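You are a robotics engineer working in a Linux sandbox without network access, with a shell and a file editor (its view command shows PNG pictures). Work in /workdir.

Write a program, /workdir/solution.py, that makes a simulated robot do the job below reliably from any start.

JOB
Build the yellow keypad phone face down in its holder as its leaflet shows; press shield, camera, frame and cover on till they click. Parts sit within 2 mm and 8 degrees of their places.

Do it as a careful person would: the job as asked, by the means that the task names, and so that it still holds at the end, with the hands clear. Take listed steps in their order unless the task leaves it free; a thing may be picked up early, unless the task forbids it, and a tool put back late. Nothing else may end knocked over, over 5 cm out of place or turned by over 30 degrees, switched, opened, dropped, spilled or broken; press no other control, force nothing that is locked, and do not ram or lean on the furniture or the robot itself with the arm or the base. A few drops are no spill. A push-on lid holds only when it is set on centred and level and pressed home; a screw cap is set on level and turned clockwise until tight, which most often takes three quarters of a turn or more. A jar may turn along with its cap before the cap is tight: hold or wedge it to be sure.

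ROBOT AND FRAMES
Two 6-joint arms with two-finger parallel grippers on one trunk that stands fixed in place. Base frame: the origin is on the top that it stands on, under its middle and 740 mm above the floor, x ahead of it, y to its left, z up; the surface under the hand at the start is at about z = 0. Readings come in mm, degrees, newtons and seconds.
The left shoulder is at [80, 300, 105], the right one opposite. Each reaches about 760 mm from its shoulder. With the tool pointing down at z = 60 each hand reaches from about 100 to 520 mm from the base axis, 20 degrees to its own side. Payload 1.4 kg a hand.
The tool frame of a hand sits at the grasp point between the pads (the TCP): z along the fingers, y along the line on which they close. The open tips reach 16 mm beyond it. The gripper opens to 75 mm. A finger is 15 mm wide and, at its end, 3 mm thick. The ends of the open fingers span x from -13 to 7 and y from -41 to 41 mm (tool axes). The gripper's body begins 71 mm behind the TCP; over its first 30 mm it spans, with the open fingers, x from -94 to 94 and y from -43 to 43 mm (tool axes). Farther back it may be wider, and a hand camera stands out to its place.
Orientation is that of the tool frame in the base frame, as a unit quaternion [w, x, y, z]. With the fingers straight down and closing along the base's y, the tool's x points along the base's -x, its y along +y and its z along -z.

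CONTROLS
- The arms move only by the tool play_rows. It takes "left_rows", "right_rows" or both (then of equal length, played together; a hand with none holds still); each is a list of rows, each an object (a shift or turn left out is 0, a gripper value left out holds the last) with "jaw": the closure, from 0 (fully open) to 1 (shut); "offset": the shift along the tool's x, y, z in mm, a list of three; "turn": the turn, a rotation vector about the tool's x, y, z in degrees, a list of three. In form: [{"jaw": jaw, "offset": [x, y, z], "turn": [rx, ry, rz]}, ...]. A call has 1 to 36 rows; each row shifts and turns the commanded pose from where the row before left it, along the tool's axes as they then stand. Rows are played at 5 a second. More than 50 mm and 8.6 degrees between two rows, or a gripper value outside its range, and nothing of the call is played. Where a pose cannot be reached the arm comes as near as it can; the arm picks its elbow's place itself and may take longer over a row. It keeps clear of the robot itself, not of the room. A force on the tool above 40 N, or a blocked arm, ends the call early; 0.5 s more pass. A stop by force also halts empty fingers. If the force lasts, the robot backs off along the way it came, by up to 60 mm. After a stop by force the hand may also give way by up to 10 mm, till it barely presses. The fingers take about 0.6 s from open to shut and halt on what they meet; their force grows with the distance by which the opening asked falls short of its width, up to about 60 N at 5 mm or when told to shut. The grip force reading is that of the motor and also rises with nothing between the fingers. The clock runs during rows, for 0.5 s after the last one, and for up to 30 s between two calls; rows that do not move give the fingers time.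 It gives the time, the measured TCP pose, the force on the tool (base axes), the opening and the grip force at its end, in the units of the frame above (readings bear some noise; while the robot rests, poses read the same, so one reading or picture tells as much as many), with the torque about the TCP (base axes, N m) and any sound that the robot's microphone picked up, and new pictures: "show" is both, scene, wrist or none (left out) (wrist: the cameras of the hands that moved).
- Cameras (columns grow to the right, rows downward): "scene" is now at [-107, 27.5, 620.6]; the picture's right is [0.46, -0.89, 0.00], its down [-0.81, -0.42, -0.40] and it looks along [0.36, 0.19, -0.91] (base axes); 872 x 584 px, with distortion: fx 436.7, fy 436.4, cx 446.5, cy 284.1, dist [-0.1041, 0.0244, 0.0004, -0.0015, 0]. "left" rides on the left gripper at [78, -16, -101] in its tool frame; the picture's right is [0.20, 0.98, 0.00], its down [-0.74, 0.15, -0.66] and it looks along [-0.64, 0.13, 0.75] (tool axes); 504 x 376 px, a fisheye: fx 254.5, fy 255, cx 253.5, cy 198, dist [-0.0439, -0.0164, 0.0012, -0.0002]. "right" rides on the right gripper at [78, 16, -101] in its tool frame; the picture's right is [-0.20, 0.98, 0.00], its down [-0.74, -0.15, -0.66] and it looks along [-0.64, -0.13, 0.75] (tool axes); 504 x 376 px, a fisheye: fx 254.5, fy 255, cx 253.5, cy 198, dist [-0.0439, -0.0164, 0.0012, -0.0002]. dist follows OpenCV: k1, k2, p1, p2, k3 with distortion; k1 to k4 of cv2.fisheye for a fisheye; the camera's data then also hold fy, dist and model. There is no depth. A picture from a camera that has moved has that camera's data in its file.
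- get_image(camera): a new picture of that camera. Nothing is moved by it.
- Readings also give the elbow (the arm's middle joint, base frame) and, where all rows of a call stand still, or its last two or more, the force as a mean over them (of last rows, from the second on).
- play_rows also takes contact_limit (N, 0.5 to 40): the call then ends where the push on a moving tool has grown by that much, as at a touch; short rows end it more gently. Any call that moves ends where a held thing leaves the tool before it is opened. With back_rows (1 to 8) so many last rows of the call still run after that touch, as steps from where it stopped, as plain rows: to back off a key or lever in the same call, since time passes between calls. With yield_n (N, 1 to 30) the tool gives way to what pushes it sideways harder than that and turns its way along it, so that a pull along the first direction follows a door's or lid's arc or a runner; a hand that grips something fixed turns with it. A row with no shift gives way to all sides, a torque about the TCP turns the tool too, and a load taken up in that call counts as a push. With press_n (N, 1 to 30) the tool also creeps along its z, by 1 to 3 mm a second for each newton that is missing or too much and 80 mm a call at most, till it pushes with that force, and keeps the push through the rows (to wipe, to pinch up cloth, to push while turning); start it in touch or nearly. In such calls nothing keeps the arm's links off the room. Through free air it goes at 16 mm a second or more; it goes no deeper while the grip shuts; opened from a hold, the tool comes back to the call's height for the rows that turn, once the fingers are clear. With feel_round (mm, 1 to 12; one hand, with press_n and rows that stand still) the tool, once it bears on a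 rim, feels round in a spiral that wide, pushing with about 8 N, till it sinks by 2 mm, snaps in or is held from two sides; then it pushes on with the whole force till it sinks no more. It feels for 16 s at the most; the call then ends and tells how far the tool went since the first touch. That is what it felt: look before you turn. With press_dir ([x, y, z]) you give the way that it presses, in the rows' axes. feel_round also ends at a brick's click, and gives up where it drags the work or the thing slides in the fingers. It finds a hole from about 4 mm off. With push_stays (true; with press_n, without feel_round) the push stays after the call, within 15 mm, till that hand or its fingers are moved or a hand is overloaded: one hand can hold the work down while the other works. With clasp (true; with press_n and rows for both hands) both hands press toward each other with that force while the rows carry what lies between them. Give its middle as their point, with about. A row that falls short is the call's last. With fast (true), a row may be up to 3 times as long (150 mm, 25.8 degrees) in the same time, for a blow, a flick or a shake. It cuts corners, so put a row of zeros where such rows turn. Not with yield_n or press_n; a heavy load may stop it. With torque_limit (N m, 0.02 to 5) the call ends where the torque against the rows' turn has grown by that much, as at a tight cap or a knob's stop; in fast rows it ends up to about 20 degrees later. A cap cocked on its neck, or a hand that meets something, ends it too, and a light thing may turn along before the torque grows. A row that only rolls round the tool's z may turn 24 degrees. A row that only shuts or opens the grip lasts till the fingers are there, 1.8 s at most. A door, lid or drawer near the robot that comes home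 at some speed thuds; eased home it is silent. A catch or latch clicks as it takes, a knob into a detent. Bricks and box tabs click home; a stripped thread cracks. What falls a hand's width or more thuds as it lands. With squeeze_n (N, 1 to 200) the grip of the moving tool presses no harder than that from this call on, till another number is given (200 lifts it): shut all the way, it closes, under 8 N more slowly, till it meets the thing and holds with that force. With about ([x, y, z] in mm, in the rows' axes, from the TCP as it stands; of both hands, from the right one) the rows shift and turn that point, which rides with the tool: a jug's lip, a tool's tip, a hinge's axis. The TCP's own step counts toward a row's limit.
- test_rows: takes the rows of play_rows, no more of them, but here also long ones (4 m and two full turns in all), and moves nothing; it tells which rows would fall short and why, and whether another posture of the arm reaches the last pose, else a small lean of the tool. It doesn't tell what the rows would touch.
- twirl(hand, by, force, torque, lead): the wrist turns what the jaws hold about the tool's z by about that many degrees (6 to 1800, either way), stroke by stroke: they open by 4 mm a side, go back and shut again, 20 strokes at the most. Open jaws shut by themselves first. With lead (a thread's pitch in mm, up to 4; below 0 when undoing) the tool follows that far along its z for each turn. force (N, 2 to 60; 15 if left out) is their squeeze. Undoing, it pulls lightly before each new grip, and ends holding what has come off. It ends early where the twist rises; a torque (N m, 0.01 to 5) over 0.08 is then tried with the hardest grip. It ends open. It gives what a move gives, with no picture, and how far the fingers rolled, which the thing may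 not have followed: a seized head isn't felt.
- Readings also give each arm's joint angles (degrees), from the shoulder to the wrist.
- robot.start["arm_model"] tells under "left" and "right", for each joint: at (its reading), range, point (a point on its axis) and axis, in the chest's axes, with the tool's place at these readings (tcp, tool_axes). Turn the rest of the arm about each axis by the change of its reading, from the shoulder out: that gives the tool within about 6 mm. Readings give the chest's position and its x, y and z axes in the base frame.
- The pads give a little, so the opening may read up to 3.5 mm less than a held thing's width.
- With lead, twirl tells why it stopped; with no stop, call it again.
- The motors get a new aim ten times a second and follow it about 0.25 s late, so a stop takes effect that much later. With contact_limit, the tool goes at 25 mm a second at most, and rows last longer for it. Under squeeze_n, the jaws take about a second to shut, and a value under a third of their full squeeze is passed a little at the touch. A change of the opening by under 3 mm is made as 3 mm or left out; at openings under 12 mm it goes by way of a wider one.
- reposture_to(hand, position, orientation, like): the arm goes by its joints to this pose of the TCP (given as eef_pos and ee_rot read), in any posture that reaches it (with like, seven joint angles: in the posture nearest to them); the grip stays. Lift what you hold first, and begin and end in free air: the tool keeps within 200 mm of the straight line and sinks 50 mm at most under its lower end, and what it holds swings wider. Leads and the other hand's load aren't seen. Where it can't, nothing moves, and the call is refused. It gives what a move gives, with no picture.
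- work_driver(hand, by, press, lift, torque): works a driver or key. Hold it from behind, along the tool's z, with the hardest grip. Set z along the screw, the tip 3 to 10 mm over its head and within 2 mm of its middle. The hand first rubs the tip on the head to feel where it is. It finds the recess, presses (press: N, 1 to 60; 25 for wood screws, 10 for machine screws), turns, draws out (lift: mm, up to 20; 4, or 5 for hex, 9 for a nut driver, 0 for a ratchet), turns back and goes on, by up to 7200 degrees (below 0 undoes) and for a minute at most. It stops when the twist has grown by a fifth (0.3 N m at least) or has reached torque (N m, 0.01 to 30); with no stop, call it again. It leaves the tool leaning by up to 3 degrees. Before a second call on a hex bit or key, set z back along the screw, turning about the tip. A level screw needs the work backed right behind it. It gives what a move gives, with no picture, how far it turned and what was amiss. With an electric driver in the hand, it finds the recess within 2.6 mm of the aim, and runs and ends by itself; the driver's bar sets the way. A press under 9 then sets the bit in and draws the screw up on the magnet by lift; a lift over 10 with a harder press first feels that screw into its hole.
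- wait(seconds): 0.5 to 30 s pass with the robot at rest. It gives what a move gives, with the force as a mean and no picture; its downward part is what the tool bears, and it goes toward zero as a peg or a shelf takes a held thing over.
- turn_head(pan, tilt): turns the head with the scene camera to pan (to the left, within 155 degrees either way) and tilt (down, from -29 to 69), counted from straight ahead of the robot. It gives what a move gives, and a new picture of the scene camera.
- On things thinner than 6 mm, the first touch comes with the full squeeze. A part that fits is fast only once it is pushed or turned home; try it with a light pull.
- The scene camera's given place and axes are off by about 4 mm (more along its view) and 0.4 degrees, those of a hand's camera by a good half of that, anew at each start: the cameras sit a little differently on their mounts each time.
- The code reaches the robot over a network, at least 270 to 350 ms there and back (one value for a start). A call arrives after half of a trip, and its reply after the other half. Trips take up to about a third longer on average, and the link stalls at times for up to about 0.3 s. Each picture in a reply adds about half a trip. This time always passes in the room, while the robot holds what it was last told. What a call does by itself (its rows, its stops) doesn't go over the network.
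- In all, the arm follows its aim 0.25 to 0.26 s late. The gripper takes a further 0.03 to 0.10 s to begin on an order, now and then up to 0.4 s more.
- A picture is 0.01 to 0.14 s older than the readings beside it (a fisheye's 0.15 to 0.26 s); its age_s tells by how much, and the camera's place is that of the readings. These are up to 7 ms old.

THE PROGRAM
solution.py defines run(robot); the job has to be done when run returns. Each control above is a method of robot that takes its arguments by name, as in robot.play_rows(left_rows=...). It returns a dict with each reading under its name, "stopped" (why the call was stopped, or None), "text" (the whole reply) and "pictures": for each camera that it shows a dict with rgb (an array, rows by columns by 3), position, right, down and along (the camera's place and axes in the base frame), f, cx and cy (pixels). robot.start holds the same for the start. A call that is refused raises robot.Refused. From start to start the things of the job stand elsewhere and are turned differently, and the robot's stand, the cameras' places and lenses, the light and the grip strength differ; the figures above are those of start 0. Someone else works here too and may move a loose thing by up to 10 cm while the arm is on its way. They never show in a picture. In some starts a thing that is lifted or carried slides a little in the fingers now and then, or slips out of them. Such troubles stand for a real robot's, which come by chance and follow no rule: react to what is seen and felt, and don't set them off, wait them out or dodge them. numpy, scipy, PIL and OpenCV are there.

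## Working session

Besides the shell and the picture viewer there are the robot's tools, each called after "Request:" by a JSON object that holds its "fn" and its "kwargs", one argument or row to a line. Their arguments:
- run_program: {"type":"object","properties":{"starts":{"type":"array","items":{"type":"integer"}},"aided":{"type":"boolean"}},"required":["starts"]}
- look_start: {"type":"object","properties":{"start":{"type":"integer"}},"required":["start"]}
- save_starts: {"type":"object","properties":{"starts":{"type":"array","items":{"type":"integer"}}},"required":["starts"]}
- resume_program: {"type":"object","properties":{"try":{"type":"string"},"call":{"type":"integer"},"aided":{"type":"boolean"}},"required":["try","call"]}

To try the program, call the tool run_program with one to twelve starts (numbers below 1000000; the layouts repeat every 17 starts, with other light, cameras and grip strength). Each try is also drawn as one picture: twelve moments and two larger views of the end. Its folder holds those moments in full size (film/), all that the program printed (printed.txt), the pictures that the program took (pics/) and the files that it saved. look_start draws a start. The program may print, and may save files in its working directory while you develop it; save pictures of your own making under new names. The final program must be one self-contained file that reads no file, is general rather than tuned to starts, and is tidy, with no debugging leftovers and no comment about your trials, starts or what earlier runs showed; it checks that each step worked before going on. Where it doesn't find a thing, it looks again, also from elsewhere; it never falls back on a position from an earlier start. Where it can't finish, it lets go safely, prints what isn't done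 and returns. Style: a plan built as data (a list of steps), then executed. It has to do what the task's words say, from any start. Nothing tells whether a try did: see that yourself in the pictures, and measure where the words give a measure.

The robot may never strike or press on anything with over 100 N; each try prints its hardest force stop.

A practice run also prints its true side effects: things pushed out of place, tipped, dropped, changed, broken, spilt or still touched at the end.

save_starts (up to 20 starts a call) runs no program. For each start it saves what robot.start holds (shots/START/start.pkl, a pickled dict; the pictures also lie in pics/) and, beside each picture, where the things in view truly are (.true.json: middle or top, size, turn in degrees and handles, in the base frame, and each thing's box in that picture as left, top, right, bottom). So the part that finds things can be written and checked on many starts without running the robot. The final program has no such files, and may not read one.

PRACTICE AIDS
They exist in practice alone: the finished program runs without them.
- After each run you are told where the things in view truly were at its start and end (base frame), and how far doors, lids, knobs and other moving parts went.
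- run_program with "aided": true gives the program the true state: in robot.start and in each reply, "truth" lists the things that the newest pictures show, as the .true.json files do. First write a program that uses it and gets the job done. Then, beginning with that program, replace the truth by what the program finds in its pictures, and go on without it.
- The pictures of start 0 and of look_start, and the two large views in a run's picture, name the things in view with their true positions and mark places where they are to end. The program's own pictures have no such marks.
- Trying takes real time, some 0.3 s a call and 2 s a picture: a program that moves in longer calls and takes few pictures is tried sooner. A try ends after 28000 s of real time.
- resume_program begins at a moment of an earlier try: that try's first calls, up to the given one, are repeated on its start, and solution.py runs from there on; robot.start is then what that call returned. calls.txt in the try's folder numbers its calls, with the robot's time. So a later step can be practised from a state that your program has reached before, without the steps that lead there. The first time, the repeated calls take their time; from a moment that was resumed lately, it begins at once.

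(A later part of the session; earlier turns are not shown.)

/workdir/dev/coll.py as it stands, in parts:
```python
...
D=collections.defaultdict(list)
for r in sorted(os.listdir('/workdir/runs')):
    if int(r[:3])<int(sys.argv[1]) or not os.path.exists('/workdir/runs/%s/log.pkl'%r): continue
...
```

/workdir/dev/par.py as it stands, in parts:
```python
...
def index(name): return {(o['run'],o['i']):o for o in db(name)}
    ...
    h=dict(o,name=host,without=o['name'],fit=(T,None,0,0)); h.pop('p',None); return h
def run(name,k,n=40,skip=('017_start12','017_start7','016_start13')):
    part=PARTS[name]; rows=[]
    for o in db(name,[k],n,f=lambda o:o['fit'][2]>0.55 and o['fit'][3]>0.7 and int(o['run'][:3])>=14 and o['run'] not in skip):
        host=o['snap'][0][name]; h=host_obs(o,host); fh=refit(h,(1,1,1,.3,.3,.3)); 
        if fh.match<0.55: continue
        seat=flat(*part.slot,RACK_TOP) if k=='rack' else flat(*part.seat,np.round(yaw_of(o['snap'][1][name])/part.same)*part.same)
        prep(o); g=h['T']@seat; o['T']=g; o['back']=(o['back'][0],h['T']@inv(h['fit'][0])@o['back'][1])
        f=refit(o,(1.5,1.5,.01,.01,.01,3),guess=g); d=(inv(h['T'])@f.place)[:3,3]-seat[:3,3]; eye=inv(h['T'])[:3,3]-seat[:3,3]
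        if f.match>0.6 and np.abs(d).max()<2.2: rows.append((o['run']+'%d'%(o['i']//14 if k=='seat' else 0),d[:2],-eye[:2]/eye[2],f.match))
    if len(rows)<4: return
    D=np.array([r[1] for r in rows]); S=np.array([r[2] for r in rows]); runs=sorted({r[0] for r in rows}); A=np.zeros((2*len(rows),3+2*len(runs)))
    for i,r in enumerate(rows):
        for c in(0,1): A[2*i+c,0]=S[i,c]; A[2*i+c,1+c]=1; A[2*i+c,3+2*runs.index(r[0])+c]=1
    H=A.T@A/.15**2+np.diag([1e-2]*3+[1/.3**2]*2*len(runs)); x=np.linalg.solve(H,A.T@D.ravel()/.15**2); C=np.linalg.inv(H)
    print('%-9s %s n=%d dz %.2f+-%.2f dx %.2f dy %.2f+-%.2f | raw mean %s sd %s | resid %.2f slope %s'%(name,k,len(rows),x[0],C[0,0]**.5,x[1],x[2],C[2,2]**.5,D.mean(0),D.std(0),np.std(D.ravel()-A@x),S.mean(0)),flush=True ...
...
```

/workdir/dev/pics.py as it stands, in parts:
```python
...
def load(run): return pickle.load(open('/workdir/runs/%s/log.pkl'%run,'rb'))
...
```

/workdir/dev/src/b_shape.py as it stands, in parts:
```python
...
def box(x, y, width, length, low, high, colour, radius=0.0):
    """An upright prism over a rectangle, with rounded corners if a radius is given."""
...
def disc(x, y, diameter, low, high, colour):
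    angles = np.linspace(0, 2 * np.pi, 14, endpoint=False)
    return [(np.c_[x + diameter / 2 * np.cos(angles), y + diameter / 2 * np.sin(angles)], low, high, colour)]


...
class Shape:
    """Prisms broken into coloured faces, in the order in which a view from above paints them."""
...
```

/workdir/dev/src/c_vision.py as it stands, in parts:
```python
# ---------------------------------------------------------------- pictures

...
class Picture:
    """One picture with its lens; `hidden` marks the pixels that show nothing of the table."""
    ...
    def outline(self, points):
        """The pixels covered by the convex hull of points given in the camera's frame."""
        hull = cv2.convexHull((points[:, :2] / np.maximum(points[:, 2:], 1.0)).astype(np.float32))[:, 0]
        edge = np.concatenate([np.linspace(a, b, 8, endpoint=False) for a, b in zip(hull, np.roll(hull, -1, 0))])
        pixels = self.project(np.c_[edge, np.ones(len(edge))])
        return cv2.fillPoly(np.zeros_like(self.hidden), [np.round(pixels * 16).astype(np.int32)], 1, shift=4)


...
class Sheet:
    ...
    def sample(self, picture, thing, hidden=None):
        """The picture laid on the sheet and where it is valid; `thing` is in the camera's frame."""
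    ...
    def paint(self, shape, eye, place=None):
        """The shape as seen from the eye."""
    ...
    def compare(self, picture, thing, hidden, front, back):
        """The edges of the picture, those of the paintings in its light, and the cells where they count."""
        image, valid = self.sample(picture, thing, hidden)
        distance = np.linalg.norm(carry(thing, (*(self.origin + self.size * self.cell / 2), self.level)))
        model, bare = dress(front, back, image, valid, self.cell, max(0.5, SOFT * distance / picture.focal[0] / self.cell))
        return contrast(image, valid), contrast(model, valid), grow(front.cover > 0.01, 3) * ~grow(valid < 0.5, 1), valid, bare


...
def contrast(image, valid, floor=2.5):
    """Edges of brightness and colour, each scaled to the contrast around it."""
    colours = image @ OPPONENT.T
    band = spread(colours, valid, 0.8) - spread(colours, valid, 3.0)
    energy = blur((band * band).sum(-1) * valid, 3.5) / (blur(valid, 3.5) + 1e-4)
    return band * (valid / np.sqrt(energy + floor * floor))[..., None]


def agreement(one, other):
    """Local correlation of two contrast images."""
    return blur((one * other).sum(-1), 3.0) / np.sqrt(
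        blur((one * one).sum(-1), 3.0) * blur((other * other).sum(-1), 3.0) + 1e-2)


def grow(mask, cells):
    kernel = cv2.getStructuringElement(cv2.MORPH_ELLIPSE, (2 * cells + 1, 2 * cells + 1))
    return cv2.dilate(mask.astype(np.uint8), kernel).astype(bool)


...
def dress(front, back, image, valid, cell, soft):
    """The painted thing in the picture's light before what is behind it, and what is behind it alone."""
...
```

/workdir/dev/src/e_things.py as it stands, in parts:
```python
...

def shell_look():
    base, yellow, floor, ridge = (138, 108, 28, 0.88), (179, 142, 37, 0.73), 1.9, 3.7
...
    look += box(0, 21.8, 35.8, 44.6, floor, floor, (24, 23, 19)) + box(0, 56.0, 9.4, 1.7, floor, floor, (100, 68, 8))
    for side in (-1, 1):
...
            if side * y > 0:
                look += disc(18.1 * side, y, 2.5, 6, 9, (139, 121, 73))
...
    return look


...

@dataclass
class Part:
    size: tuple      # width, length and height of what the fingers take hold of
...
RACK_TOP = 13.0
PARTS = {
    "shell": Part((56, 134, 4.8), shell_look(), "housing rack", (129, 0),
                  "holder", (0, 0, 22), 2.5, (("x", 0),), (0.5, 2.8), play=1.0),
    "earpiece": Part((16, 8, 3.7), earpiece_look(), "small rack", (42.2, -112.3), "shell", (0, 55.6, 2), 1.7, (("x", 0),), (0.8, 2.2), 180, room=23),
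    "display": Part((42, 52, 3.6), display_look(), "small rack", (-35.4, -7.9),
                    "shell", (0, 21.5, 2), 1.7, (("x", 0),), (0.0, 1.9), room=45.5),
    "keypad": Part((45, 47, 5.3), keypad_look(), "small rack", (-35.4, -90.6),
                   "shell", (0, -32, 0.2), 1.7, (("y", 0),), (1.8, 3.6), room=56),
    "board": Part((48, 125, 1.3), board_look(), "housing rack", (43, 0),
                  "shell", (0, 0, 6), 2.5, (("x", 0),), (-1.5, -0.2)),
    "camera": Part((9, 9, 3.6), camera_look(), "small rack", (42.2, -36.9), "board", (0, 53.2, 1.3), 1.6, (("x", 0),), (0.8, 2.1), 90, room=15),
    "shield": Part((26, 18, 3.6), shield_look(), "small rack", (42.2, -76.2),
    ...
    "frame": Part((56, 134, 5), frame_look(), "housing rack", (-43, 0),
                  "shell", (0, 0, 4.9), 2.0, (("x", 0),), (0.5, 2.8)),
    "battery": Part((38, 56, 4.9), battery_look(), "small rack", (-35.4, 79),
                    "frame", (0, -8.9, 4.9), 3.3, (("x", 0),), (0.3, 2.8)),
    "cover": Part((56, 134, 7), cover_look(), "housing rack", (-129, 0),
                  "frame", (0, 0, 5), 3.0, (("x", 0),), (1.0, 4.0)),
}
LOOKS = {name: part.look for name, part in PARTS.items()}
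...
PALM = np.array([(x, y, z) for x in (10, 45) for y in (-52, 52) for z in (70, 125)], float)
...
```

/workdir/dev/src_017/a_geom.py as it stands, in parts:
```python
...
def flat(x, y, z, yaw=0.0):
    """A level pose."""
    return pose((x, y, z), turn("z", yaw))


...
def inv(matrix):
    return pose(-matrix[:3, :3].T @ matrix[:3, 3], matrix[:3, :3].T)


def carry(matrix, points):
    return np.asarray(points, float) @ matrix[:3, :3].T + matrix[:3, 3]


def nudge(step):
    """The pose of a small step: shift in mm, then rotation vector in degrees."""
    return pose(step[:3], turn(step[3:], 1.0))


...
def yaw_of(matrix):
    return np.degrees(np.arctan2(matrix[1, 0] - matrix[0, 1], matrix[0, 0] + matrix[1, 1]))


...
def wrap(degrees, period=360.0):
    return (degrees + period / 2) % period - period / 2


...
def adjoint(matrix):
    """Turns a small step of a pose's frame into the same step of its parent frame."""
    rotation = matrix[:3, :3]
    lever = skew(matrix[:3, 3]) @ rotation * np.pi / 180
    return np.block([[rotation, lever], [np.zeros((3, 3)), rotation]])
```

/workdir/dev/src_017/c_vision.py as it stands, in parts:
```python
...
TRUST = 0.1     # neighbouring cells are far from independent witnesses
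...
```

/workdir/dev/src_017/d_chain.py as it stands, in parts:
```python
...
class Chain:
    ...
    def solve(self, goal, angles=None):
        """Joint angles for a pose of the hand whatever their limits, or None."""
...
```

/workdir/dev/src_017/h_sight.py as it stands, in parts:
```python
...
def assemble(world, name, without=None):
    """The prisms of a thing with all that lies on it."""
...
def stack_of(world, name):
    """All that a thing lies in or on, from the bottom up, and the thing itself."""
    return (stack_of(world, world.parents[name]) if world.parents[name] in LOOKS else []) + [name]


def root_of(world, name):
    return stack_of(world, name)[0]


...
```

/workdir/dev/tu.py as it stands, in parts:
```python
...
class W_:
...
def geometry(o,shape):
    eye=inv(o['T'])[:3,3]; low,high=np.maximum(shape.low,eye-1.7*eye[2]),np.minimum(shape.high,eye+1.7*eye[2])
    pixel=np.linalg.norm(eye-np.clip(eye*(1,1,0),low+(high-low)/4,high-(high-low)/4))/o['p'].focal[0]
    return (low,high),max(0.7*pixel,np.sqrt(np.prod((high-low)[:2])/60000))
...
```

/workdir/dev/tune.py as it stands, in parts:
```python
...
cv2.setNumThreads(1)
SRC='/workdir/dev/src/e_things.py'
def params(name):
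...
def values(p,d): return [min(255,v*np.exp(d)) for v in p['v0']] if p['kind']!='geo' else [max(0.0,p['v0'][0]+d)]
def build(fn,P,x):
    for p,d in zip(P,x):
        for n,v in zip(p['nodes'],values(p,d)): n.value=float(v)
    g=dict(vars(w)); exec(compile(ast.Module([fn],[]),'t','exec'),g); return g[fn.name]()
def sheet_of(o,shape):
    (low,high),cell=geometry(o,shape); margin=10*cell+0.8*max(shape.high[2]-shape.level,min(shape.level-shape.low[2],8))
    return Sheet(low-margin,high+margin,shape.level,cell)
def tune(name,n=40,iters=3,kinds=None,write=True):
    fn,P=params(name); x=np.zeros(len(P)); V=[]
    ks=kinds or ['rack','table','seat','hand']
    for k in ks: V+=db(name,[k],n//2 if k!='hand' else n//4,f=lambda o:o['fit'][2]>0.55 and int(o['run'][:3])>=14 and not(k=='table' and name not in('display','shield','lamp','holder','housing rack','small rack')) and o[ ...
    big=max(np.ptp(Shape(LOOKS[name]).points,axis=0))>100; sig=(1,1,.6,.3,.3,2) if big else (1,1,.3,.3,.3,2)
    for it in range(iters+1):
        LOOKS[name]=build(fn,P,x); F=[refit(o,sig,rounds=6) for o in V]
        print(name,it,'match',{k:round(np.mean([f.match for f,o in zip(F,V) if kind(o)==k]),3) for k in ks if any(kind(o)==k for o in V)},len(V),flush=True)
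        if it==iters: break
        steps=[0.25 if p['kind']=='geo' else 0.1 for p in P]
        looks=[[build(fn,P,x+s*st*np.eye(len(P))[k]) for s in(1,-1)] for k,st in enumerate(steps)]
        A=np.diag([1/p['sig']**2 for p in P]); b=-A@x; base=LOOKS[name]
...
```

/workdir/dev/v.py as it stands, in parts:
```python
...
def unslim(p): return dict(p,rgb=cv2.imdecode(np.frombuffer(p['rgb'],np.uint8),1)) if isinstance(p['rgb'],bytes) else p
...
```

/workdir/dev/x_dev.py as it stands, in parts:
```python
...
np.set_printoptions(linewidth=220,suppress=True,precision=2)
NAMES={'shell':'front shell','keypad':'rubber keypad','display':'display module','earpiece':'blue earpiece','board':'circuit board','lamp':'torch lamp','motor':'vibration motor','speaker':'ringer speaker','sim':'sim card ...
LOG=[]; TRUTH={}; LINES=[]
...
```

```bash
cd /workdir/dev; sleep 200; tail -2 t2.log | sed 's/np.float64//g'; pgrep -f tune.py; cat > norm.py <<'E'
from tune import *
MAIN={'shell':(203,160,41),'board':(55,108,66),'frame':(72,74,72),'cover':(203,160,41),'keypad':(211,208,198),'display':(159,157,152),'shield':(162,162,158),'battery':(60,128,76),'sim':(200,196,180),'earpiece':(70,94,148),'camera':(44,41,36),'motor':(150,60,46),'lamp':(179,175,155),'speaker':(177,145,68),'holder':(184,186,186),'housing rack':(172,153,120),'small rack':(172,153,120)}
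for name,m in MAIN.items():
    _,P=params(name); C=[p for p in P if p['kind']=='col']; m=np.array(m,float)
    cs=sorted(C,key=lambda p:(p['nodes'][0].lineno,p['nodes'][0].col_offset))
    ref=[p for p in cs if np.abs(np.array(p['v0'])/np.sum(p['v0'])-m/m.sum()).max()<0.03]; ref=ref[1] if name=='shell' else ref[0]; k=m.sum()/np.sum(ref['v0']); lines=open(SRC).read().split('\n')
    ed=[(n.lineno-1,n.col_offset,n.end_col_offset,'%d'%np.clip(round(n.value*k),8,250)) for p in C for n in p['nodes']]
    for l,a,c,t in sorted(ed,reverse=True): lines[l]=lines[l][:a]+t+lines[l][c:]
    open(SRC,'w').write('\n'.join(lines))
E
python norm.py; (python par.py rack earpiece keypad camera motor sim speaker battery shell board frame cover > p1.log 2>&1 &); python par.py seat; cat p1.log
```

```text
frame 1 match {'rack': (0.915), 'seat': (0.895), 'hand': (0.723)} 30
frame 2 match {'rack': (0.916), 'seat': (0.894), 'hand': (0.731)} 30
5445
shell     seat n=40 dz 0.51+-0.12 dx -0.08 dy -0.14+-0.08 | raw mean [-0.11  0.1 ] sd [0.37 0.47] | resid 0.15 slope [-0.05  0.47]
earpiece  seat n=25 dz 0.99+-0.13 dx -0.04 dy -0.03+-0.13 | raw mean [0.02 0.54] sd [0.21 0.3 ] | resid 0.11 slope [0.05 0.57]
display   seat n=21 dz -0.46+-0.14 dx 0.09 dy -0.40+-0.14 | raw mean [ 0.09 -0.66] sd [0.13 0.22] | resid 0.07 slope [0.02 0.57]
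keypad    seat n=31 dz 1.00+-0.12 dx 0.09 dy 0.09+-0.10 | raw mean [-0.3   0.27] sd [0.43 0.21] | resid 0.12 slope [-0.34  0.14]
board     seat n=35 dz 0.16+-0.12 dx 0.37 dy -0.34+-0.07 | raw mean [ 0.37 -0.27] sd [0.35 0.35] | resid 0.14 slope [-0.14  0.32]
camera    seat n=26 dz -0.93+-0.13 dx -0.21 dy 0.37+-0.13 | raw mean [-0.17 -0.19] sd [0.44 0.66] | resid 0.40 slope [-0.12  0.57]
shield    seat n=39 dz 1.86+-0.08 dx 0.27 dy -0.18+-0.09 | raw mean [-0.2   0.44] sd [0.72 0.39] | resid 0.14 slope [-0.21  0.32]
motor     seat n=13 dz 1.50+-0.18 dx 0.26 dy -0.24+-0.17 | raw mean [0.27 0.65] sd [0.33 0.41] | resid 0.14 slope [0.04 0.62]
sim       seat n=11 dz 0.56+-0.14 dx -0.05 dy -0.05+-0.15 | raw mean [-0.09  0.09] sd [0.44 0.13] | resid 0.05 slope [-0.1   0.19]
speaker   seat n=11 dz 1.32+-0.16 dx 0.01 dy 0.06+-0.15 | raw mean [-0.24  0.4 ] sd [0.54 0.48] | resid 0.19 slope [-0.15  0.19]
frame     seat n=27 dz -0.17+-0.12 dx 0.12 dy 0.39+-0.13 | raw mean [0.16 0.37] sd [0.53 0.73] | resid 0.41 slope [-0.03  0.78]
battery   seat n=12 dz 0.40+-0.18 dx 0.03 dy 0.13+-0.18 | raw mean [0.06 0.32] sd [0.16 0.22] | resid 0.12 slope [0.05 0.6 ]
cover     seat n=22 dz -0.25+-0.12 dx 0.17 dy 0.93+-0.13 | raw mean [0.1  0.81] sd [0.62 0.73] | resid 0.52 slope [0.03 0.66]
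earpiece  rack n=34 dz 1.54+-0.15 dx -0.06 dy -0.08+-0.12 | raw mean [0.1  0.88] sd [0.42 0.37] | resid 0.12 slope [0.12 0.59]
keypad    rack n=29 dz 1.10+-0.17 dx 0.29 dy 0.29+-0.10 | raw mean [0.04 0.64] sd [0.46 0.48] | resid 0.08 slope [-0.22  0.28]
camera    rack n=19 dz 1.74+-0.58 dx 0.08 dy -0.58+-0.35 | raw mean [0.21 0.39] sd [0.17 0.25] | resid 0.08 slope [0.07 0.57]
motor     rack n=17 dz 0.82+-0.49 dx 0.06 dy -0.18+-0.31 | raw mean [0.13 0.3 ] sd [0.14 0.11] | resid 0.05 slope [0.08 0.61]
sim       rack n=19 dz -0.12+-0.15 dx -0.13 dy 0.01+-0.13 | raw mean [-0.15 -0.04] sd [0.17 0.21] | resid 0.11 slope [0.04 0.26]
speaker   rack n=17 dz 0.77+-0.18 dx -0.08 dy -0.01+-0.14 | raw mean [-0.17  0.19] sd [0.51 0.55] | resid 0.07 slope [-0.11  0.33]
battery   rack n=36 dz 0.97+-0.14 dx 0.09 dy -0.52+-0.12 | raw mean [0.19 0.08] sd [0.27 0.22] | resid 0.11 slope [0.08 0.58]
shell     rack n=33 dz 0.36+-0.39 dx 0.39 dy -0.20+-0.25 | raw mean [0.39 0.01] sd [0.12 0.14] | resid 0.05 slope [-0.05  0.6 ]
board     rack n=40 dz 0.26+-0.11 dx 0.33 dy -0.02+-0.11 | raw mean [0.33 0.13] sd [0.2  0.07] | resid 0.12 slope [-0.01  0.58]
frame     rack n=15 dz -0.31+-0.34 dx 0.22 dy 0.36+-0.23 | raw mean [0.28 0.19] sd [0.27 0.12] | resid 0.07 slope [-0.12  0.61]
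cover     rack n=14 dz 0.12+-0.44 dx -0.56 dy -0.12+-0.31 | raw mean [-0.57 -0.04] sd [0.17 0.28] | resid 0.06 slope [-0.1   0.66]
```

```bash
cd /workdir/dev; pkill -f tune.py; python - <<'E'
p='src/e_things.py'; s=open(p).read()
a=s.index("def shell_look"); b=s.index("@dataclass\nclass Part")
print(s[a:b][:6200])
E
```

```text
def shell_look():
    base, yellow, floor, ridge = (156, 122, 32, 0.88), (202, 160, 42, 0.73), 1.9, 3.7
    inner = box(0, 0, 53.4, 131.5, 0, floor, base, 6.6)
    look = ring(inner, box(0, -31.9, 40.9, 42.8, 0, floor, base, 1 / 100))
    look += ring(box(0, 0, 56, 134, 0, 4.4, yellow, 7.7), inner) + box(0, -64.5, 17.1, 0.6, floor, 5.4, yellow)
    look += box(0, 21.8, 35.8, 44.6, floor, floor, (24, 23, 19)) + box(0, 56.0, 9.4, 1.7, floor, floor, (113, 77, 9))
    for side in (-1, 1):
        for y in (57.2, -60.4):
            look += disc(18.1 * side, y, 4.4, floor, 5.7, yellow)
            if side * y > 0:
                look += disc(18.1 * side, y, 2.5, 6, 9, (157, 137, 82))
        for y in (36.0, -42.0):
            look += box(25.6 * side, y, 1.0, 9.9, floor, 6.2, yellow)
    for y, width, length, leg in ((55.9, 16, 8, 2.5), (21.1, 42, 52, 6.1), (-31.9, 45, 47, 6.0)):
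        look += guides(0, y, width + 1.6, length + 1.4, leg, leg, 0.5, floor, ridge, yellow)
    return look


def board_look():
    gold, black, top, leg = (250, 250, 110), (17, 28, 19), 1.5, 2.5
    look = box(0, 0, 48, 125, 0, top, (55, 108, 66, 0.91)) + box(7.0, 33.1, 11.8, 9.7, top, 2.5, (44, 50, 40))
    for x, y, width, length in ((-16.1, 53.3, 8, 8), (0, 53.3, 9, 9), (-16.1, 33.2, 7, 15), (2.0, -52.0, 22, 15), (7.0, 33.1, 26, 18)):
        look += guides(x, y, width + 0.8, length + 0.9, leg, leg, 1.2, top, 2.9, black) + box(x, y, 4.2, 4.3, top, top, gold)
    look += guides(0, -9.9, 26.3, 15.7, 4.3, 3.9, 1.5, top, 2.7, (169, 198, 156))
    for x in (-7.0, 0):
        for row in (-1, 0, 1):
            look += box(x, -9.9 + 3.0 * row, 2.0, 1.4, top, top, gold)
    for x, y in ((18.1, 57.1), (-18.1, -60.4)):
        look += disc(x, y, 4.3, top, top, gold) + disc(x, y, 3.1, top, top, (121, 126, 87))
    return look


def frame_look():
    grey, deck, rim, top = (87, 90, 87, 0.83), (71, 74, 69, 0.53), 4.7, 8.6
    look = ring(box(0, 0, 56, 134, 0, rim, grey, 8.0), box(0, -8.8, 50.0, 60.4, 0, rim, grey, 1 / 100))
    look += box(0, 17.2, 50, 8.2, 4, 4.8, deck) + box(0, -35.4, 50, 7.4, 4, 4.9, deck)
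    for edge, way in ((21.4, 1), (-38.4, -1)):
        (outline, *rest), = box(0, 0, 51.6, 129.9, rim, top, grey, 5.7)
        cut = outline[:, 1] * way < 0
        outline[cut] = np.c_[np.sign(outline[cut, 0]) * outline[:, 0].max(), np.full(cut.sum(), edge)]
        look.append((outline, *rest))
    look += guides(0, -9.2, 39.0, 57.9, 7.8, 8.8, 1.2, 5, 8.1, deck)
    for column in (-1, 0, 1):
        look += box(9.7 + 3.7 * column, 21.0, 1.6, 1.1, 5.4, 8.6, (224, 198, 84))
    for column in range(-2, 3):
        look += box(2.0 + 4.0 * column, -51.7, 0.5, 10.5, top, top, (31, 33, 31))
    return look + disc(-16.2, 53.9, 6.1, top, top, (255, 255, 209)) + disc(0, 53.9, 7.9, top, top, (69, 69, 65))


def cover_look():
    top = 7.1
    look = box(0, 0, 56, 134, 0, top, (197, 165, 42, 0.78), 7.9)
    for column in range(-2, 3):
        look += box(2.0 + 4.0 * column, -51.7, 0.4, 9.9, top, top, (24, 18, 8))
    return look + disc(-16.1, 53.7, 6.0, top, top, (197, 197, 197)) + disc(0, 53.7, 7.9, top, top, (22, 22, 19))


def keypad_look():
    rubber, dark, top = (211, 208, 198, 0.31), (19, 19, 16), 4.8
    look = box(0, 0, 45, 47, 0, top, rubber) + disc(0, 15.8, 11.8, top, top, dark) + disc(0, 15.8, 6.3, top, top, rubber)
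    for column, row in itertools.product((-1, 0, 1), range(4)):
        look += disc(12.6 * column, 5.7 - 7.5 * row, 4.0, top, top, dark)
    return look


def display_look():
    top = 3.6
    return (box(0, 0, 42, 52, 1.8, top, (159, 157, 152, 0.4))
            + box(0, -17.5, 21.9, 17.3, top, top, (161, 87, 29)) + box(0, -11.2, 15.9, 3.3, top, top, (135, 98, 32)))


def shield_look():
    top = 3.6
    look = box(0, 0, 26, 18, 3.0, top, (162, 162, 158, 1.27))
    for column, row in itertools.product(range(-2, 3), range(-1, 2)):
        look += disc(4.0 * column, 4.0 * row, 1.0, top, top, (19, 16, 8))
    return look


def battery_look():
    print_, top = (172, 207, 166), 4.7
    look = box(0, 0, 38, 56, 0, top, (60, 128, 76, 0.46)) + box(0, 25.8, 38, 4.8, top, top, (26, 26, 21))
    for column in (-1, 0, 1):
        look += box(9.6 + 3.6 * column, 26.9, 2.5, 3.4, top, top, (250, 229, 98))
    return look + box(0, 2.1, 16.5, 2.5, top, top, print_) + box(0, -1.9, 29.4, 2.6, top, top, print_)


def sim_look():
    outline, top = np.array([(25, 15), (-25, 15), (-25, -15), (19.4, -15), (25, -9.4)]) / 2, 0.7
    return [(outline, 0, top, (200, 196, 180, 0.83))] + box(-7.7, 0, 7.2, 12.7, top, top, (92, 51, 103))


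def earpiece_look():
    top = 3.1
    return box(0, 0, 16, 8, 0, top, (70, 94, 148, 0.5)) + box(0, 0, 9.1, 5.4, top, top + 0.3, (195, 195, 184))


def camera_look():
    top = 3.6
    return box(0, 0, 9, 9, 0, top, (44, 41, 36, 0.98)) + disc(0, 0, 4.8, top, top + 0.3, (44, 50, 76))


def motor_look():
    top = 3.6
    return box(0, 0, 7, 15, 0, top, (150, 60, 46, 0.54)) + box(0, 0, 4.0, 8.6, top, top + 0.7, (185, 181, 167))


def lamp_look():
    top = 3.5
    return box(0, 0, 8, 8, 0, top, (179, 175, 155, 0.68)) + disc(0, 0, 5.1, top, top + 0.3, (189, 166, 60, 1))


def speaker_look():
    top, ring_top = 3.2, 4.2
    return (box(0, 0, 22, 15, 0, top, (50, 46, 40, 0.66)) + disc(0, 0, 12.4, top, ring_top, (176, 145, 68))
            + disc(0, 0, 7.1, ring_top, ring_top, (77, 72, 58)))


def holder_look():
    steel, bright = (184, 186, 186, 0.26), (193, 193, 193, 0.46)
    outline = 0, 0, 68.1, 146.2
    look = box(*outline, 0, 22, (47, 61, 76, 1)) + box(*outline, 22, 22, steel) + box(0, 71.2, 17.5, 4.4, 22, 22, (130, 48, 42))
    look += guides(0, 0, 58.2, 135.7, 20.8, 20.4, 3.1, 22, 25.9, bright)
    for side in (-1, 1):
        look += box(0, 85.4 * side, 23.3, 21.2, 0, 2.6, steel) + disc(0, 86.1 * side, 8.0, 2, 4.7, bright)
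    return look


def housing_rack_look():
    look = box(0, 0, 340, 160, 0, 6, (172, 153, 120, 0.62))
    for side in (-1, 1):
        look += box(0, 44.1 * side, 330.4, 6.1, 6, 13, (208, 187, 148, 0.59))
    return look


def small_rack_look():
    look = box(0, 0, 136, 270, 0, 6, (172, 153, 120, 0.59))
    for part in PARTS.values():
        if part.rack == "small r
```

```bash
cd /workdir/dev; python - <<'E'
p='src/e_things.py'; s=open(p).read()
for a,b in [
("box(0, 0, 16, 8, 0, top, (70, 94, 148, 0.5)) + box(0, 0, 9.1, 5.4, top, top + 0.3,","box(0, 0, 16.0, 8.0, 0.6, top, (70, 94, 148, 0.7)) + box(0, 0, 9.1, 5.4, top, top + 0.3,"),
("def earpiece_look():\n    top = 3.1","def earpiece_look():\n    top = 3.8"),
("box(0, 0, 9, 9, 0, top, (44, 41, 36, 0.98))","box(0, 0, 9.0, 9.0, 0.3, top, (44, 41, 36, 0.9))"),
("def camera_look():\n    top = 3.6","def camera_look():\n    top = 3.8"),
("box(0, 0, 7, 15, 0, top, (150, 60, 46, 0.54))","box(0, 0, 7.0, 15.0, 0.6, top, (150, 60, 46, 0.75))"),
("def motor_look():\n    top = 3.6","def motor_look():\n    top = 4.3"),
("box(0, 0, 8, 8, 0, top, (179, 175, 155, 0.68))","box(0, 0, 8.0, 8.0, 0.3, top, (179, 175, 155, 0.8))"),
("top, ring_top = 3.2, 4.2","top, ring_top = 4.0, 4.9"),
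("box(0, 0, 22, 15, 0, top, (50, 46, 40, 0.66))","box(0, 0, 22.0, 15.0, 0.6, top, (50, 46, 40, 0.8))"),
("(211, 208, 198, 0.31), (19, 19, 16), 4.8","(211, 208, 198, 0.5), (30, 30, 26), 5.4"),
("box(0, 0, 45, 47, 0, top, rubber)","box(0, 0, 45.0, 47.0, 0.6, top, rubber)"),
("box(0, 0, 42, 52, 1.8, top, (159, 157, 152, 0.4))","box(0, 0, 42.0, 52.0, 1.8, top, (159, 157, 152, 0.6))"),
("(161, 87, 29)","(195, 105, 35)"),("(135, 98, 32)","(150, 108, 36)"),
("box(0, 0, 26, 18, 3.0, top, (162, 162, 158, 1.27))","box(0, 0, 26.0, 18.0, 3.3, top, (162, 162, 158, 1.2))"),
("def shield_look():\n    top = 3.6","def shield_look():\n    top = 4.0"),
("(172, 207, 166), 4.7","(172, 207, 166), 5.2"),
("box(0, 0, 38, 56, 0, top, (60, 128, 76, 0.46))","box(0, 0, 38.0, 56.0, 0.5, top, (60, 128, 76, 0.55))"),
("(250, 229, 98)","(205, 180, 78)"),("(250, 250, 110)","(215, 190, 85)"),("(255, 255, 209)","(220, 220, 175)"),
("box(0, 0, 56, 134, 0, top, (197, 165, 42, 0.78), 7.9)","box(0, 0, 56.0, 134, 0.3, top, (203, 160, 41, 0.78), 7.9)"),
("(197, 197, 197)","(210, 208, 175)"),
("box(0, 0, 48, 125, 0, top, (55, 108, 66, 0.91))","box(0, 0, 48.0, 125, 0.2, top, (55, 108, 66, 0.8))"),
("box(0, 0, 56, 134, 0, 4.4, yellow, 7.7)","box(0, 0, 56.0, 134, 0.3, 4.6, yellow, 7.7)"),
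("disc(18.1 * side, y, 2.5, 6, 9,","disc(18.1 * side, y, 2.5, 6, 9.2,"),
("(156, 122, 32, 0.88)","(172, 135, 35, 0.85)"),
("box(0, 0, 56, 134, 0, rim, grey, 8.0)","box(0, 0, 56.0, 134, 0.3, rim, grey, 8.0)"),
("(87, 90, 87, 0.83), (71, 74, 69, 0.53), 4.7, 8.6","(74, 76, 74, 0.8), (61, 63, 59, 0.55), 4.9, 9.0"),
("box(0, 0, 340, 160, 0, 6,","box(0, 0, 340, 160.0, 0.3, 6,"),("box(0, 0, 136, 270, 0, 6,","box(0, 0, 136.0, 270, 0.3, 6,"),
("(208, 187, 148, 0.59)","(195, 175, 138, 0.6)"),
('"shell", (0, 55.6, 2)','"shell", (0, 56, 1.6)'),('"shell", (0, 21.5, 2)','"shell", (0, 21.2, 1.6)'),('(0, -32, 0.2)','(0, -32, 0.1)'),('"shell", (0, 0, 6)','"shell", (0, 0, 5.8)'),
(', 1.3), 1.',', 1.1), 1.'),('"shell", (0, 0, 4.9)','"shell", (0, 0, 4.2)'),('"frame", (0, 0, 5)','"frame", (0, 0, 4.9)'),('(0, -8.9, 4.9)','(0, -9, 4.9)')]:
    assert a in s,a; s=s.replace(a,b)
open(p,'w').write(s)
E
cp src/e_things.py e_things_prebundle.py
cat > bundle.py <<'E'
# photometric bundle: all looks' geometry + seats + slots, things tied by contact
from tune import *
import multiprocessing as mp, collections
SNAP=('camera','shield','frame','cover'); rng=np.random.default_rng(int(sys.argv[2]) if len(sys.argv)>2 else 0)
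def pictures(runs):
    holder,racks=[],[]
    for r in runs:
        LOG,OBS=load(r); L=open('/workdir/runs/%s/lines.txt'%r).read().split('\n'); by=collections.defaultdict(list)
        for o in OBS: by[o['i']].append(o)
        ev=[(int(l[1:l.index(']')]),l.split()[1],l.split()[2]) for l in L if ' RESULT ' in l or ' PRESSED ' in l and 'True' in l]
        def entry(i,root,group):
            os_=[o for o in by[i] if o['camera']!='scene' and root_of(W_(o['snap']),o['name'])==root]
            if not os_: return
            o=os_[-1]; side=o['camera'].split()[0]; w=W_(o['snap'])
            if side not in LOG[i][2]['pictures']: return
            T={t['name']:t for t in LOG[i][2].get('truth') or []}; things=[n for n in PARTS if n in w.parents and root_of(w,n)==root]
            for n in things:
                t=T.get(NAMES[n])
                if t and (t['tilt']>(1 if n in('motor','earpiece') else 0) or abs(wrap(t['yaw']-T['front shell']['yaw'],PARTS[n].same))>2 if root=='holder' and 'front shell' in T else t['tilt']>0): return
            pressed={n for k,e,n in ev if e=='PRESSED' and k<=i}
            return dict(run=r,i=i,pic=LOG[i][2]['pictures'][side],camera=o['camera'],hidden=o['hidden'],snap=o['snap'],root=root,T=o['root'] if o['name']!=root else o['fit'][0],things=things,pressed=pressed,group=group)
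        for k,e,n in ev:
            if e=='RESULT':
                g=[entry(i,'holder',(r,k)) for i in(k-3,k-2,k-1)]
                if all(g): holder.append((n,g))
        for i in by:
            for root in('small rack','housing rack'):
                e=entry(i,root,(r,root))
                if e and any(o['name']==root for o in by[i]) and not any(p in('left','right') and n in PARTS for n,p in e['snap'][0].items()) and inv(e['T'])[2,3]>135: racks.append(e)
    return holder,racks
holder,racks=pictures([r for r in sorted(os.listdir('/workdir/runs')) if int(r[:3])>=16 and r not in('017_start12','016_start13')])
PICS=[]; cnt=collections.Counter()
for k in rng.permutation(len(holder)):
    n,g=holder[k]
    if cnt[n]<(4 if n in('shield','frame','earpiece','camera') else 2 if n in('keypad','board','motor') else 3): cnt[n]+=1; PICS+=g
for root,c in(('small rack',40),('housing rack',18)):
    R=[e for e in racks if e['root']==root]; PICS+=[R[k] for k in rng.permutation(len(R))[:c]]
print(len(PICS),dict(cnt),flush=True)
THINGS=list(LOOKS); FN={}; IDX={}; sig=[]
def var(key,s):
    if key not in IDX: IDX[key]=np.arange(len(sig),len(sig)+len(s)); sig.extend(s)
    return IDX[key]
for n in THINGS:
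    fn,P=params(n); FN[n]=(fn,P,[k for k,p in enumerate(P) if p['kind']=='geo']); var(('look',n),[0.4]*len(FN[n][2]))
for n,p in PARTS.items(): var(('seat',n),[.15,.15,.08] if n!='shell' else [.05,.05,.02]); var(('slot',n),[.5,.5,.01]); var(('proud',n),[.4])
for k,e in enumerate(PICS):
    var(('cam',k),[3,3,3,1,1,1])
    for n in e['things']:
        p=PARTS[n]; s=p.play*.7 if e['root']=='holder' else .15; half=max(p.size[:2])/2; up=n in SNAP and n not in e['pressed'] and e['root']=='holder'
        var(('at',e['group'],n),[s,s,.15 if up else .03]+[np.degrees((.15 if up else .03)/half)]*2+[np.degrees(s/half)])
X=np.zeros(len(sig)); sig=np.array(sig); PROUD={'camera':1.0,'shield':1.0,'frame':1.2,'cover':1.2}
def look(n,d=0):
    fn,P,geo=FN[n]; x=np.zeros(len(P)); x[geo]=X[IDX['look',n]]+d; return build(fn,P,x)
def local(e,n):
    p=PARTS[n]; spin=np.round(yaw_of(e['snap'][1][n])/p.same)*p.same; deps=[]
    if e['root']=='holder':
        at=np.array(p.seat,float)+X[IDX['seat',n]]; deps.append((IDX['seat',n],np.eye(6)[:,:3]))
        if n in SNAP and n not in e['pressed']: at[2]+=PROUD[n]+X[IDX['proud',n]][0]; deps.append((IDX['proud',n],np.eye(6)[:,2:3]))
    else: at=np.r_[p.slot,RACK_TOP]+X[IDX['slot',n]]; deps.append((IDX['slot',n],np.eye(6)[:,:3]))
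    i=IDX['at',e['group'],n]; T=flat(*at,spin)@nudge(X[i]); return T,[(j,adjoint(flat(0,0,0,-spin))@m) for j,m in deps]+[(i,np.eye(6))]
def work(job):
    k,full=job; e=PICS[k]; p=Picture(unslim(e['pic']),e['camera']); hid=np.unpackbits(e['hidden'])[:p.hidden.size].reshape(p.hidden.shape)
    w=W_((e['snap'][0],dict(e['snap'][1]))); p.hidden|=p.outline(carry(inv(w.places[e['camera']]),PALM)); T={e['root']:e['T']@nudge(X[IDX['cam',k]])}; D={e['root']:[(IDX['cam',k],np.eye(6))]}
    for n in e['things']:
        L,deps=local(e,n); w.places[n]=L; h=w.parents[n]; T[n]=T[h]@L; D[n]=[(j,adjoint(inv(L))@m) for j,m in D[h]]+deps
    def covers(n):
        s=Shape(LOOKS[n]); m=p.outline(carry(T[n],np.r_[s.points,s.points*(1,1,0)])); return grow(m,1).astype(np.uint8)
    C={n:covers(n) for n in e['things']}; out=[]
    for n in [e['root']]+e['things']:
        later=[m for m in e['things'] if m!=n and (n in stack_of(w,m) or e['root']=='holder' and m in('board','frame','battery','cover') and list(PARTS).index(m)>list(PARTS).index(n) if n in PARTS else m!=n)]
        h=hid.copy()
        for m in later: h|=C[m]
        shape=Shape(LOOKS[n]); o=dict(T=T[n],p=p)
        (lo,hi),_=geometry(o,shape)
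        if (hi-lo)[:2].min()<4 or n in C and (C[n]&~(h|p.hidden)).sum()<0.3*C[n].sum()+30: continue
        sh=sheet_of(o,shape); eye=inv(T[n])[:3,3]; back=None if n==e['root'] else sh.paint(Shape(assemble(w,e['root'],n)),eye,inv(T[n])@T[e['root']])
        seen,drawn,use,valid,_=sh.compare(p,T[n],h,sh.paint(shape,eye),back); image,_=sh.sample(p,T[n],h)
        soft=max(.5,SOFT*np.linalg.norm(carry(T[n],(*(sh.origin+sh.size*sh.cell/2),sh.level)))/p.focal[0]/sh.cell); ag=agreement(seen,drawn)
        wt=np.sqrt(use*(0.05+np.clip(ag,0,1)**2)); m=wt>0; wt=wt[m][:,None]; pw=(drawn**2).sum(-1)*use
        if m.sum()<50: continue
        def dr(s,place=None): return (contrast(dress(sh.paint(s,eye,place),back,image,valid,sh.cell,soft)[0],valid)[m]*wt).ravel()
        r=max(np.abs(shape.high[:2])); st=max(.25,.6*sh.cell); ps=[st,st,1.5*st]+[np.degrees(1.2*st/r)]*3
        J=[(dr(shape,nudge(np.eye(6)[j]*ps[j]))-dr(shape,nudge(-np.eye(6)[j]*ps[j])))/(2*ps[j]) for j in range(6)]
        idx=np.concatenate([j for j,_ in D[n]]); M=np.hstack([mm for _,mm in D[n]])
        if full and len(PERT[n]):
            J+=[(dr(a)-dr(b))/.6 for a,b in PERT[n]]; idx=np.r_[idx,IDX['look',n]]; M=np.block([[M,np.zeros((6,len(PERT[n])))],[np.zeros((len(PERT[n]),M.shape[1])),np.eye(len(PERT[n]))]])
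        J=np.array(J,float); out.append((idx,M.T@(J@J.T)@M*TRUST,M.T@(J@((seen-drawn)[m]*wt).ravel())*TRUST,n,e['root'],(ag*pw).sum()/pw.sum()))
    return out
for it,full in enumerate([0,0]+[1]*int(sys.argv[1])+[0]):
    t0=time.time()
    for n in THINGS: LOOKS[n]=look(n)
    PERT={n:[[Shape(look(n,s*.3*np.eye(len(FN[n][2]))[j])) for s in(1,-1)] for j in range(len(FN[n][2]))] for n in THINGS} if full else {}
    with mp.Pool(2) as pool: R=[r for rs in pool.map(work,[(k,full) for k in range(len(PICS))],1) for r in rs]
    H=np.diag(1/sig**2); g=-X/sig**2; ms=collections.defaultdict(list)
    for idx,h,b,n,root,m in R: H[np.ix_(idx,idx)]+=h; g[idx]+=b; ms[n+('' if root=='holder' or n==root else '@r')].append(m)
    free=np.ones(len(X),bool)
    if not full:
        for n in THINGS: free[IDX['look',n]]=False
    X[free]+=np.clip(1.15*np.linalg.solve(H[np.ix_(free,free)],g[free]),-.6,.6)
    print(it,'%ds'%(time.time()-t0),' '.join('%s %.2f'%(n,np.mean(v)) for n,v in ms.items()),flush=True)
for n,p in PARTS.items(): print(n,'seat',np.array(p.seat)+X[IDX['seat',n]],'slot',np.array(p.slot)+X[IDX['slot',n]][:2],'proud %.2f'%(PROUD[n]+X[IDX['proud',n]][0]) if n in SNAP else '')
lines=open(SRC).read().split('\n'); ed=[]
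for n in THINGS:
    _,Q=params(n); fn,P,geo=FN[n]; ch=[]
    for j,d in zip(geo,X[IDX['look',n]]):
        nd=Q[j]['nodes'][0]; v=values(P[j],d)[0]; ed.append((nd.lineno-1,nd.col_offset,nd.end_col_offset,str(round(v,1))))
        if abs(d)>.2: ch.append('%s>%.1f'%(P[j]['v0'][0],v))
    print(n,' '.join(ch))
for l,a,c,t in sorted(ed,reverse=True): lines[l]=lines[l][:a]+t+lines[l][c:]
open('/workdir/dev/e_things_bundle.py','w').write('\n'.join(lines))
E
nohup python bundle.py 3 > b1.log 2>&1 &
sleep 240; cat b1.log
```

```text
172 {'display': 3, 'camera': 4, 'speaker': 1, 'shield': 4, 'cover': 3, 'frame': 4, 'sim': 3, 'keypad': 2, 'battery': 3, 'motor': 2, 'shell': 3, 'earpiece': 4, 'board': 2}
/workdir/dev/tu.py:29: RuntimeWarning: invalid value encountered in sqrt
  return (low,high),max(0.7*pixel,np.sqrt(np.prod((high-low)[:2])/60000))
/workdir/dev/tu.py:29: RuntimeWarning: invalid value encountered in sqrt
  return (low,high),max(0.7*pixel,np.sqrt(np.prod((high-low)[:2])/60000))
0 75s holder 0.81 shell 0.70 earpiece 0.77 display 0.78 keypad 0.83 board 0.60 camera 0.71 shield 0.79 motor 0.64 sim 0.63 speaker 0.81 cover 0.66 frame 0.64 battery 0.77 small rack 0.80 battery@r 0.81 earpiece@r 0.80 keypad@r 0.88 camera@r 0.88 motor@r 0.83 sim@r 0.89 speaker@r 0.90 housing rack 0.85 shell@r 0.76 board@r 0.72 frame@r 0.72 cover@r 0.74
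/workdir/dev/tu.py:29: RuntimeWarning: invalid value encountered in sqrt
  return (low,high),max(0.7*pixel,np.sqrt(np.prod((high-low)[:2])/60000))
/workdir/dev/tu.py:29: RuntimeWarning: invalid value encountered in sqrt
  return (low,high),max(0.7*pixel,np.sqrt(np.prod((high-low)[:2])/60000))
1 79s holder 0.83 shell 0.74 earpiece 0.83 display 0.83 keypad 0.90 board 0.70 camera 0.79 shield 0.88 motor 0.77 sim 0.73 speaker 0.90 cover 0.79 frame 0.69 battery 0.80 small rack 0.81 battery@r 0.83 earpiece@r 0.87 keypad@r 0.91 camera@r 0.91 motor@r 0.85 sim@r 0.90 speaker@r 0.91 housing rack 0.85 shell@r 0.79 board@r 0.76 frame@r 0.73 cover@r 0.75
```

```bash
cd /workdir/dev; ps aux | grep bundle | head; tail -60 b1.log; wc -l src/*.py x_*.py; ls
```

```text
agent     5680  0.0  0.0   4320  2652 ?        S    19:58   0:00 grep bundle
172 {'display': 3, 'camera': 4, 'speaker': 1, 'shield': 4, 'cover': 3, 'frame': 4, 'sim': 3, 'keypad': 2, 'battery': 3, 'motor': 2, 'shell': 3, 'earpiece': 4, 'board': 2}
/workdir/dev/tu.py:29: RuntimeWarning: invalid value encountered in sqrt
  return (low,high),max(0.7*pixel,np.sqrt(np.prod((high-low)[:2])/60000))
/workdir/dev/tu.py:29: RuntimeWarning: invalid value encountered in sqrt
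  return (low,high),max(0.7*pixel,np.sqrt(np.prod((high-low)[:2])/60000))
0 75s holder 0.81 shell 0.70 earpiece 0.77 display 0.78 keypad 0.83 board 0.60 camera 0.71 shield 0.79 motor 0.64 sim 0.63 speaker 0.81 cover 0.66 frame 0.64 battery 0.77 small rack 0.80 battery@r 0.81 earpiece@r 0.80 keypad@r 0.88 camera@r 0.88 motor@r 0.83 sim@r 0.89 speaker@r 0.90 housing rack 0.85 shell@r 0.76 board@r 0.72 frame@r 0.72 cover@r 0.74
/workdir/dev/tu.py:29: RuntimeWarning: invalid value encountered in sqrt
  return (low,high),max(0.7*pixel,np.sqrt(np.prod((high-low)[:2])/60000))
/workdir/dev/tu.py:29: RuntimeWarning: invalid value encountered in sqrt
  return (low,high),max(0.7*pixel,np.sqrt(np.prod((high-low)[:2])/60000))
1 79s holder 0.83 shell 0.74 earpiece 0.83 display 0.83 keypad 0.90 board 0.70 camera 0.79 shield 0.88 motor 0.77 sim 0.73 speaker 0.90 cover 0.79 frame 0.69 battery 0.80 small rack 0.81 battery@r 0.83 earpiece@r 0.87 keypad@r 0.91 camera@r 0.91 motor@r 0.85 sim@r 0.90 speaker@r 0.91 housing rack 0.85 shell@r 0.79 board@r 0.76 frame@r 0.73 cover@r 0.75
   12 src/0_head.py
   75 src/a_geom.py
   63 src/b_shape.py
  257 src/c_vision.py
   65 src/d_chain.py
  211 src/e_things.py
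   93 src/f_map.py
  192 src/g_hand.py
   81 src/h_sight.py
   79 src/i_bench.py
  160 src/j_parts.py
   84 x_collect.py
   40 x_dev.py
   39 x_one.py
   14 x_setup.py
   38 x_touch.py
   61 x_two.py
 1564 total
aligned.pkl
an1.py
an2.py
an3.py
b1.log
base.py
bundle.py
cam.py
coll.py
data.py
db
e_things_prebundle.py
f0.py
fingers.pkl
g1.py
g2.py
g3.py
g4.py
g5.py
g6.py
glob_t.py
gn.py
head.py
k1.py
k2.py
k3.py
k4.py
k5.py
k6.py
kin.py
l1.py
l2.py
l3.py
l4.py
m0.py
m1.py
m2.py
m3.py
mk.sh
mont.py
mos.py
norm.py
obs.pkl
old_chain.py
old_shape.py
old_vision.py
p1.log
par.py
pics.py
pm.py
pm_1hrack.pkl
pm_2srack.pkl
pm_3holder.pkl
pm_4display.pkl
pm_4lamp.pkl
pm_4shield.pkl
reach.py
src
src_017
t.py
t1.log
t1.py
t2.log
tu.py
tune.py
v.py
w.py
x_collect.py
x_dev.py
x_one.py
x_setup.py
x_touch.py
x_two.py
```

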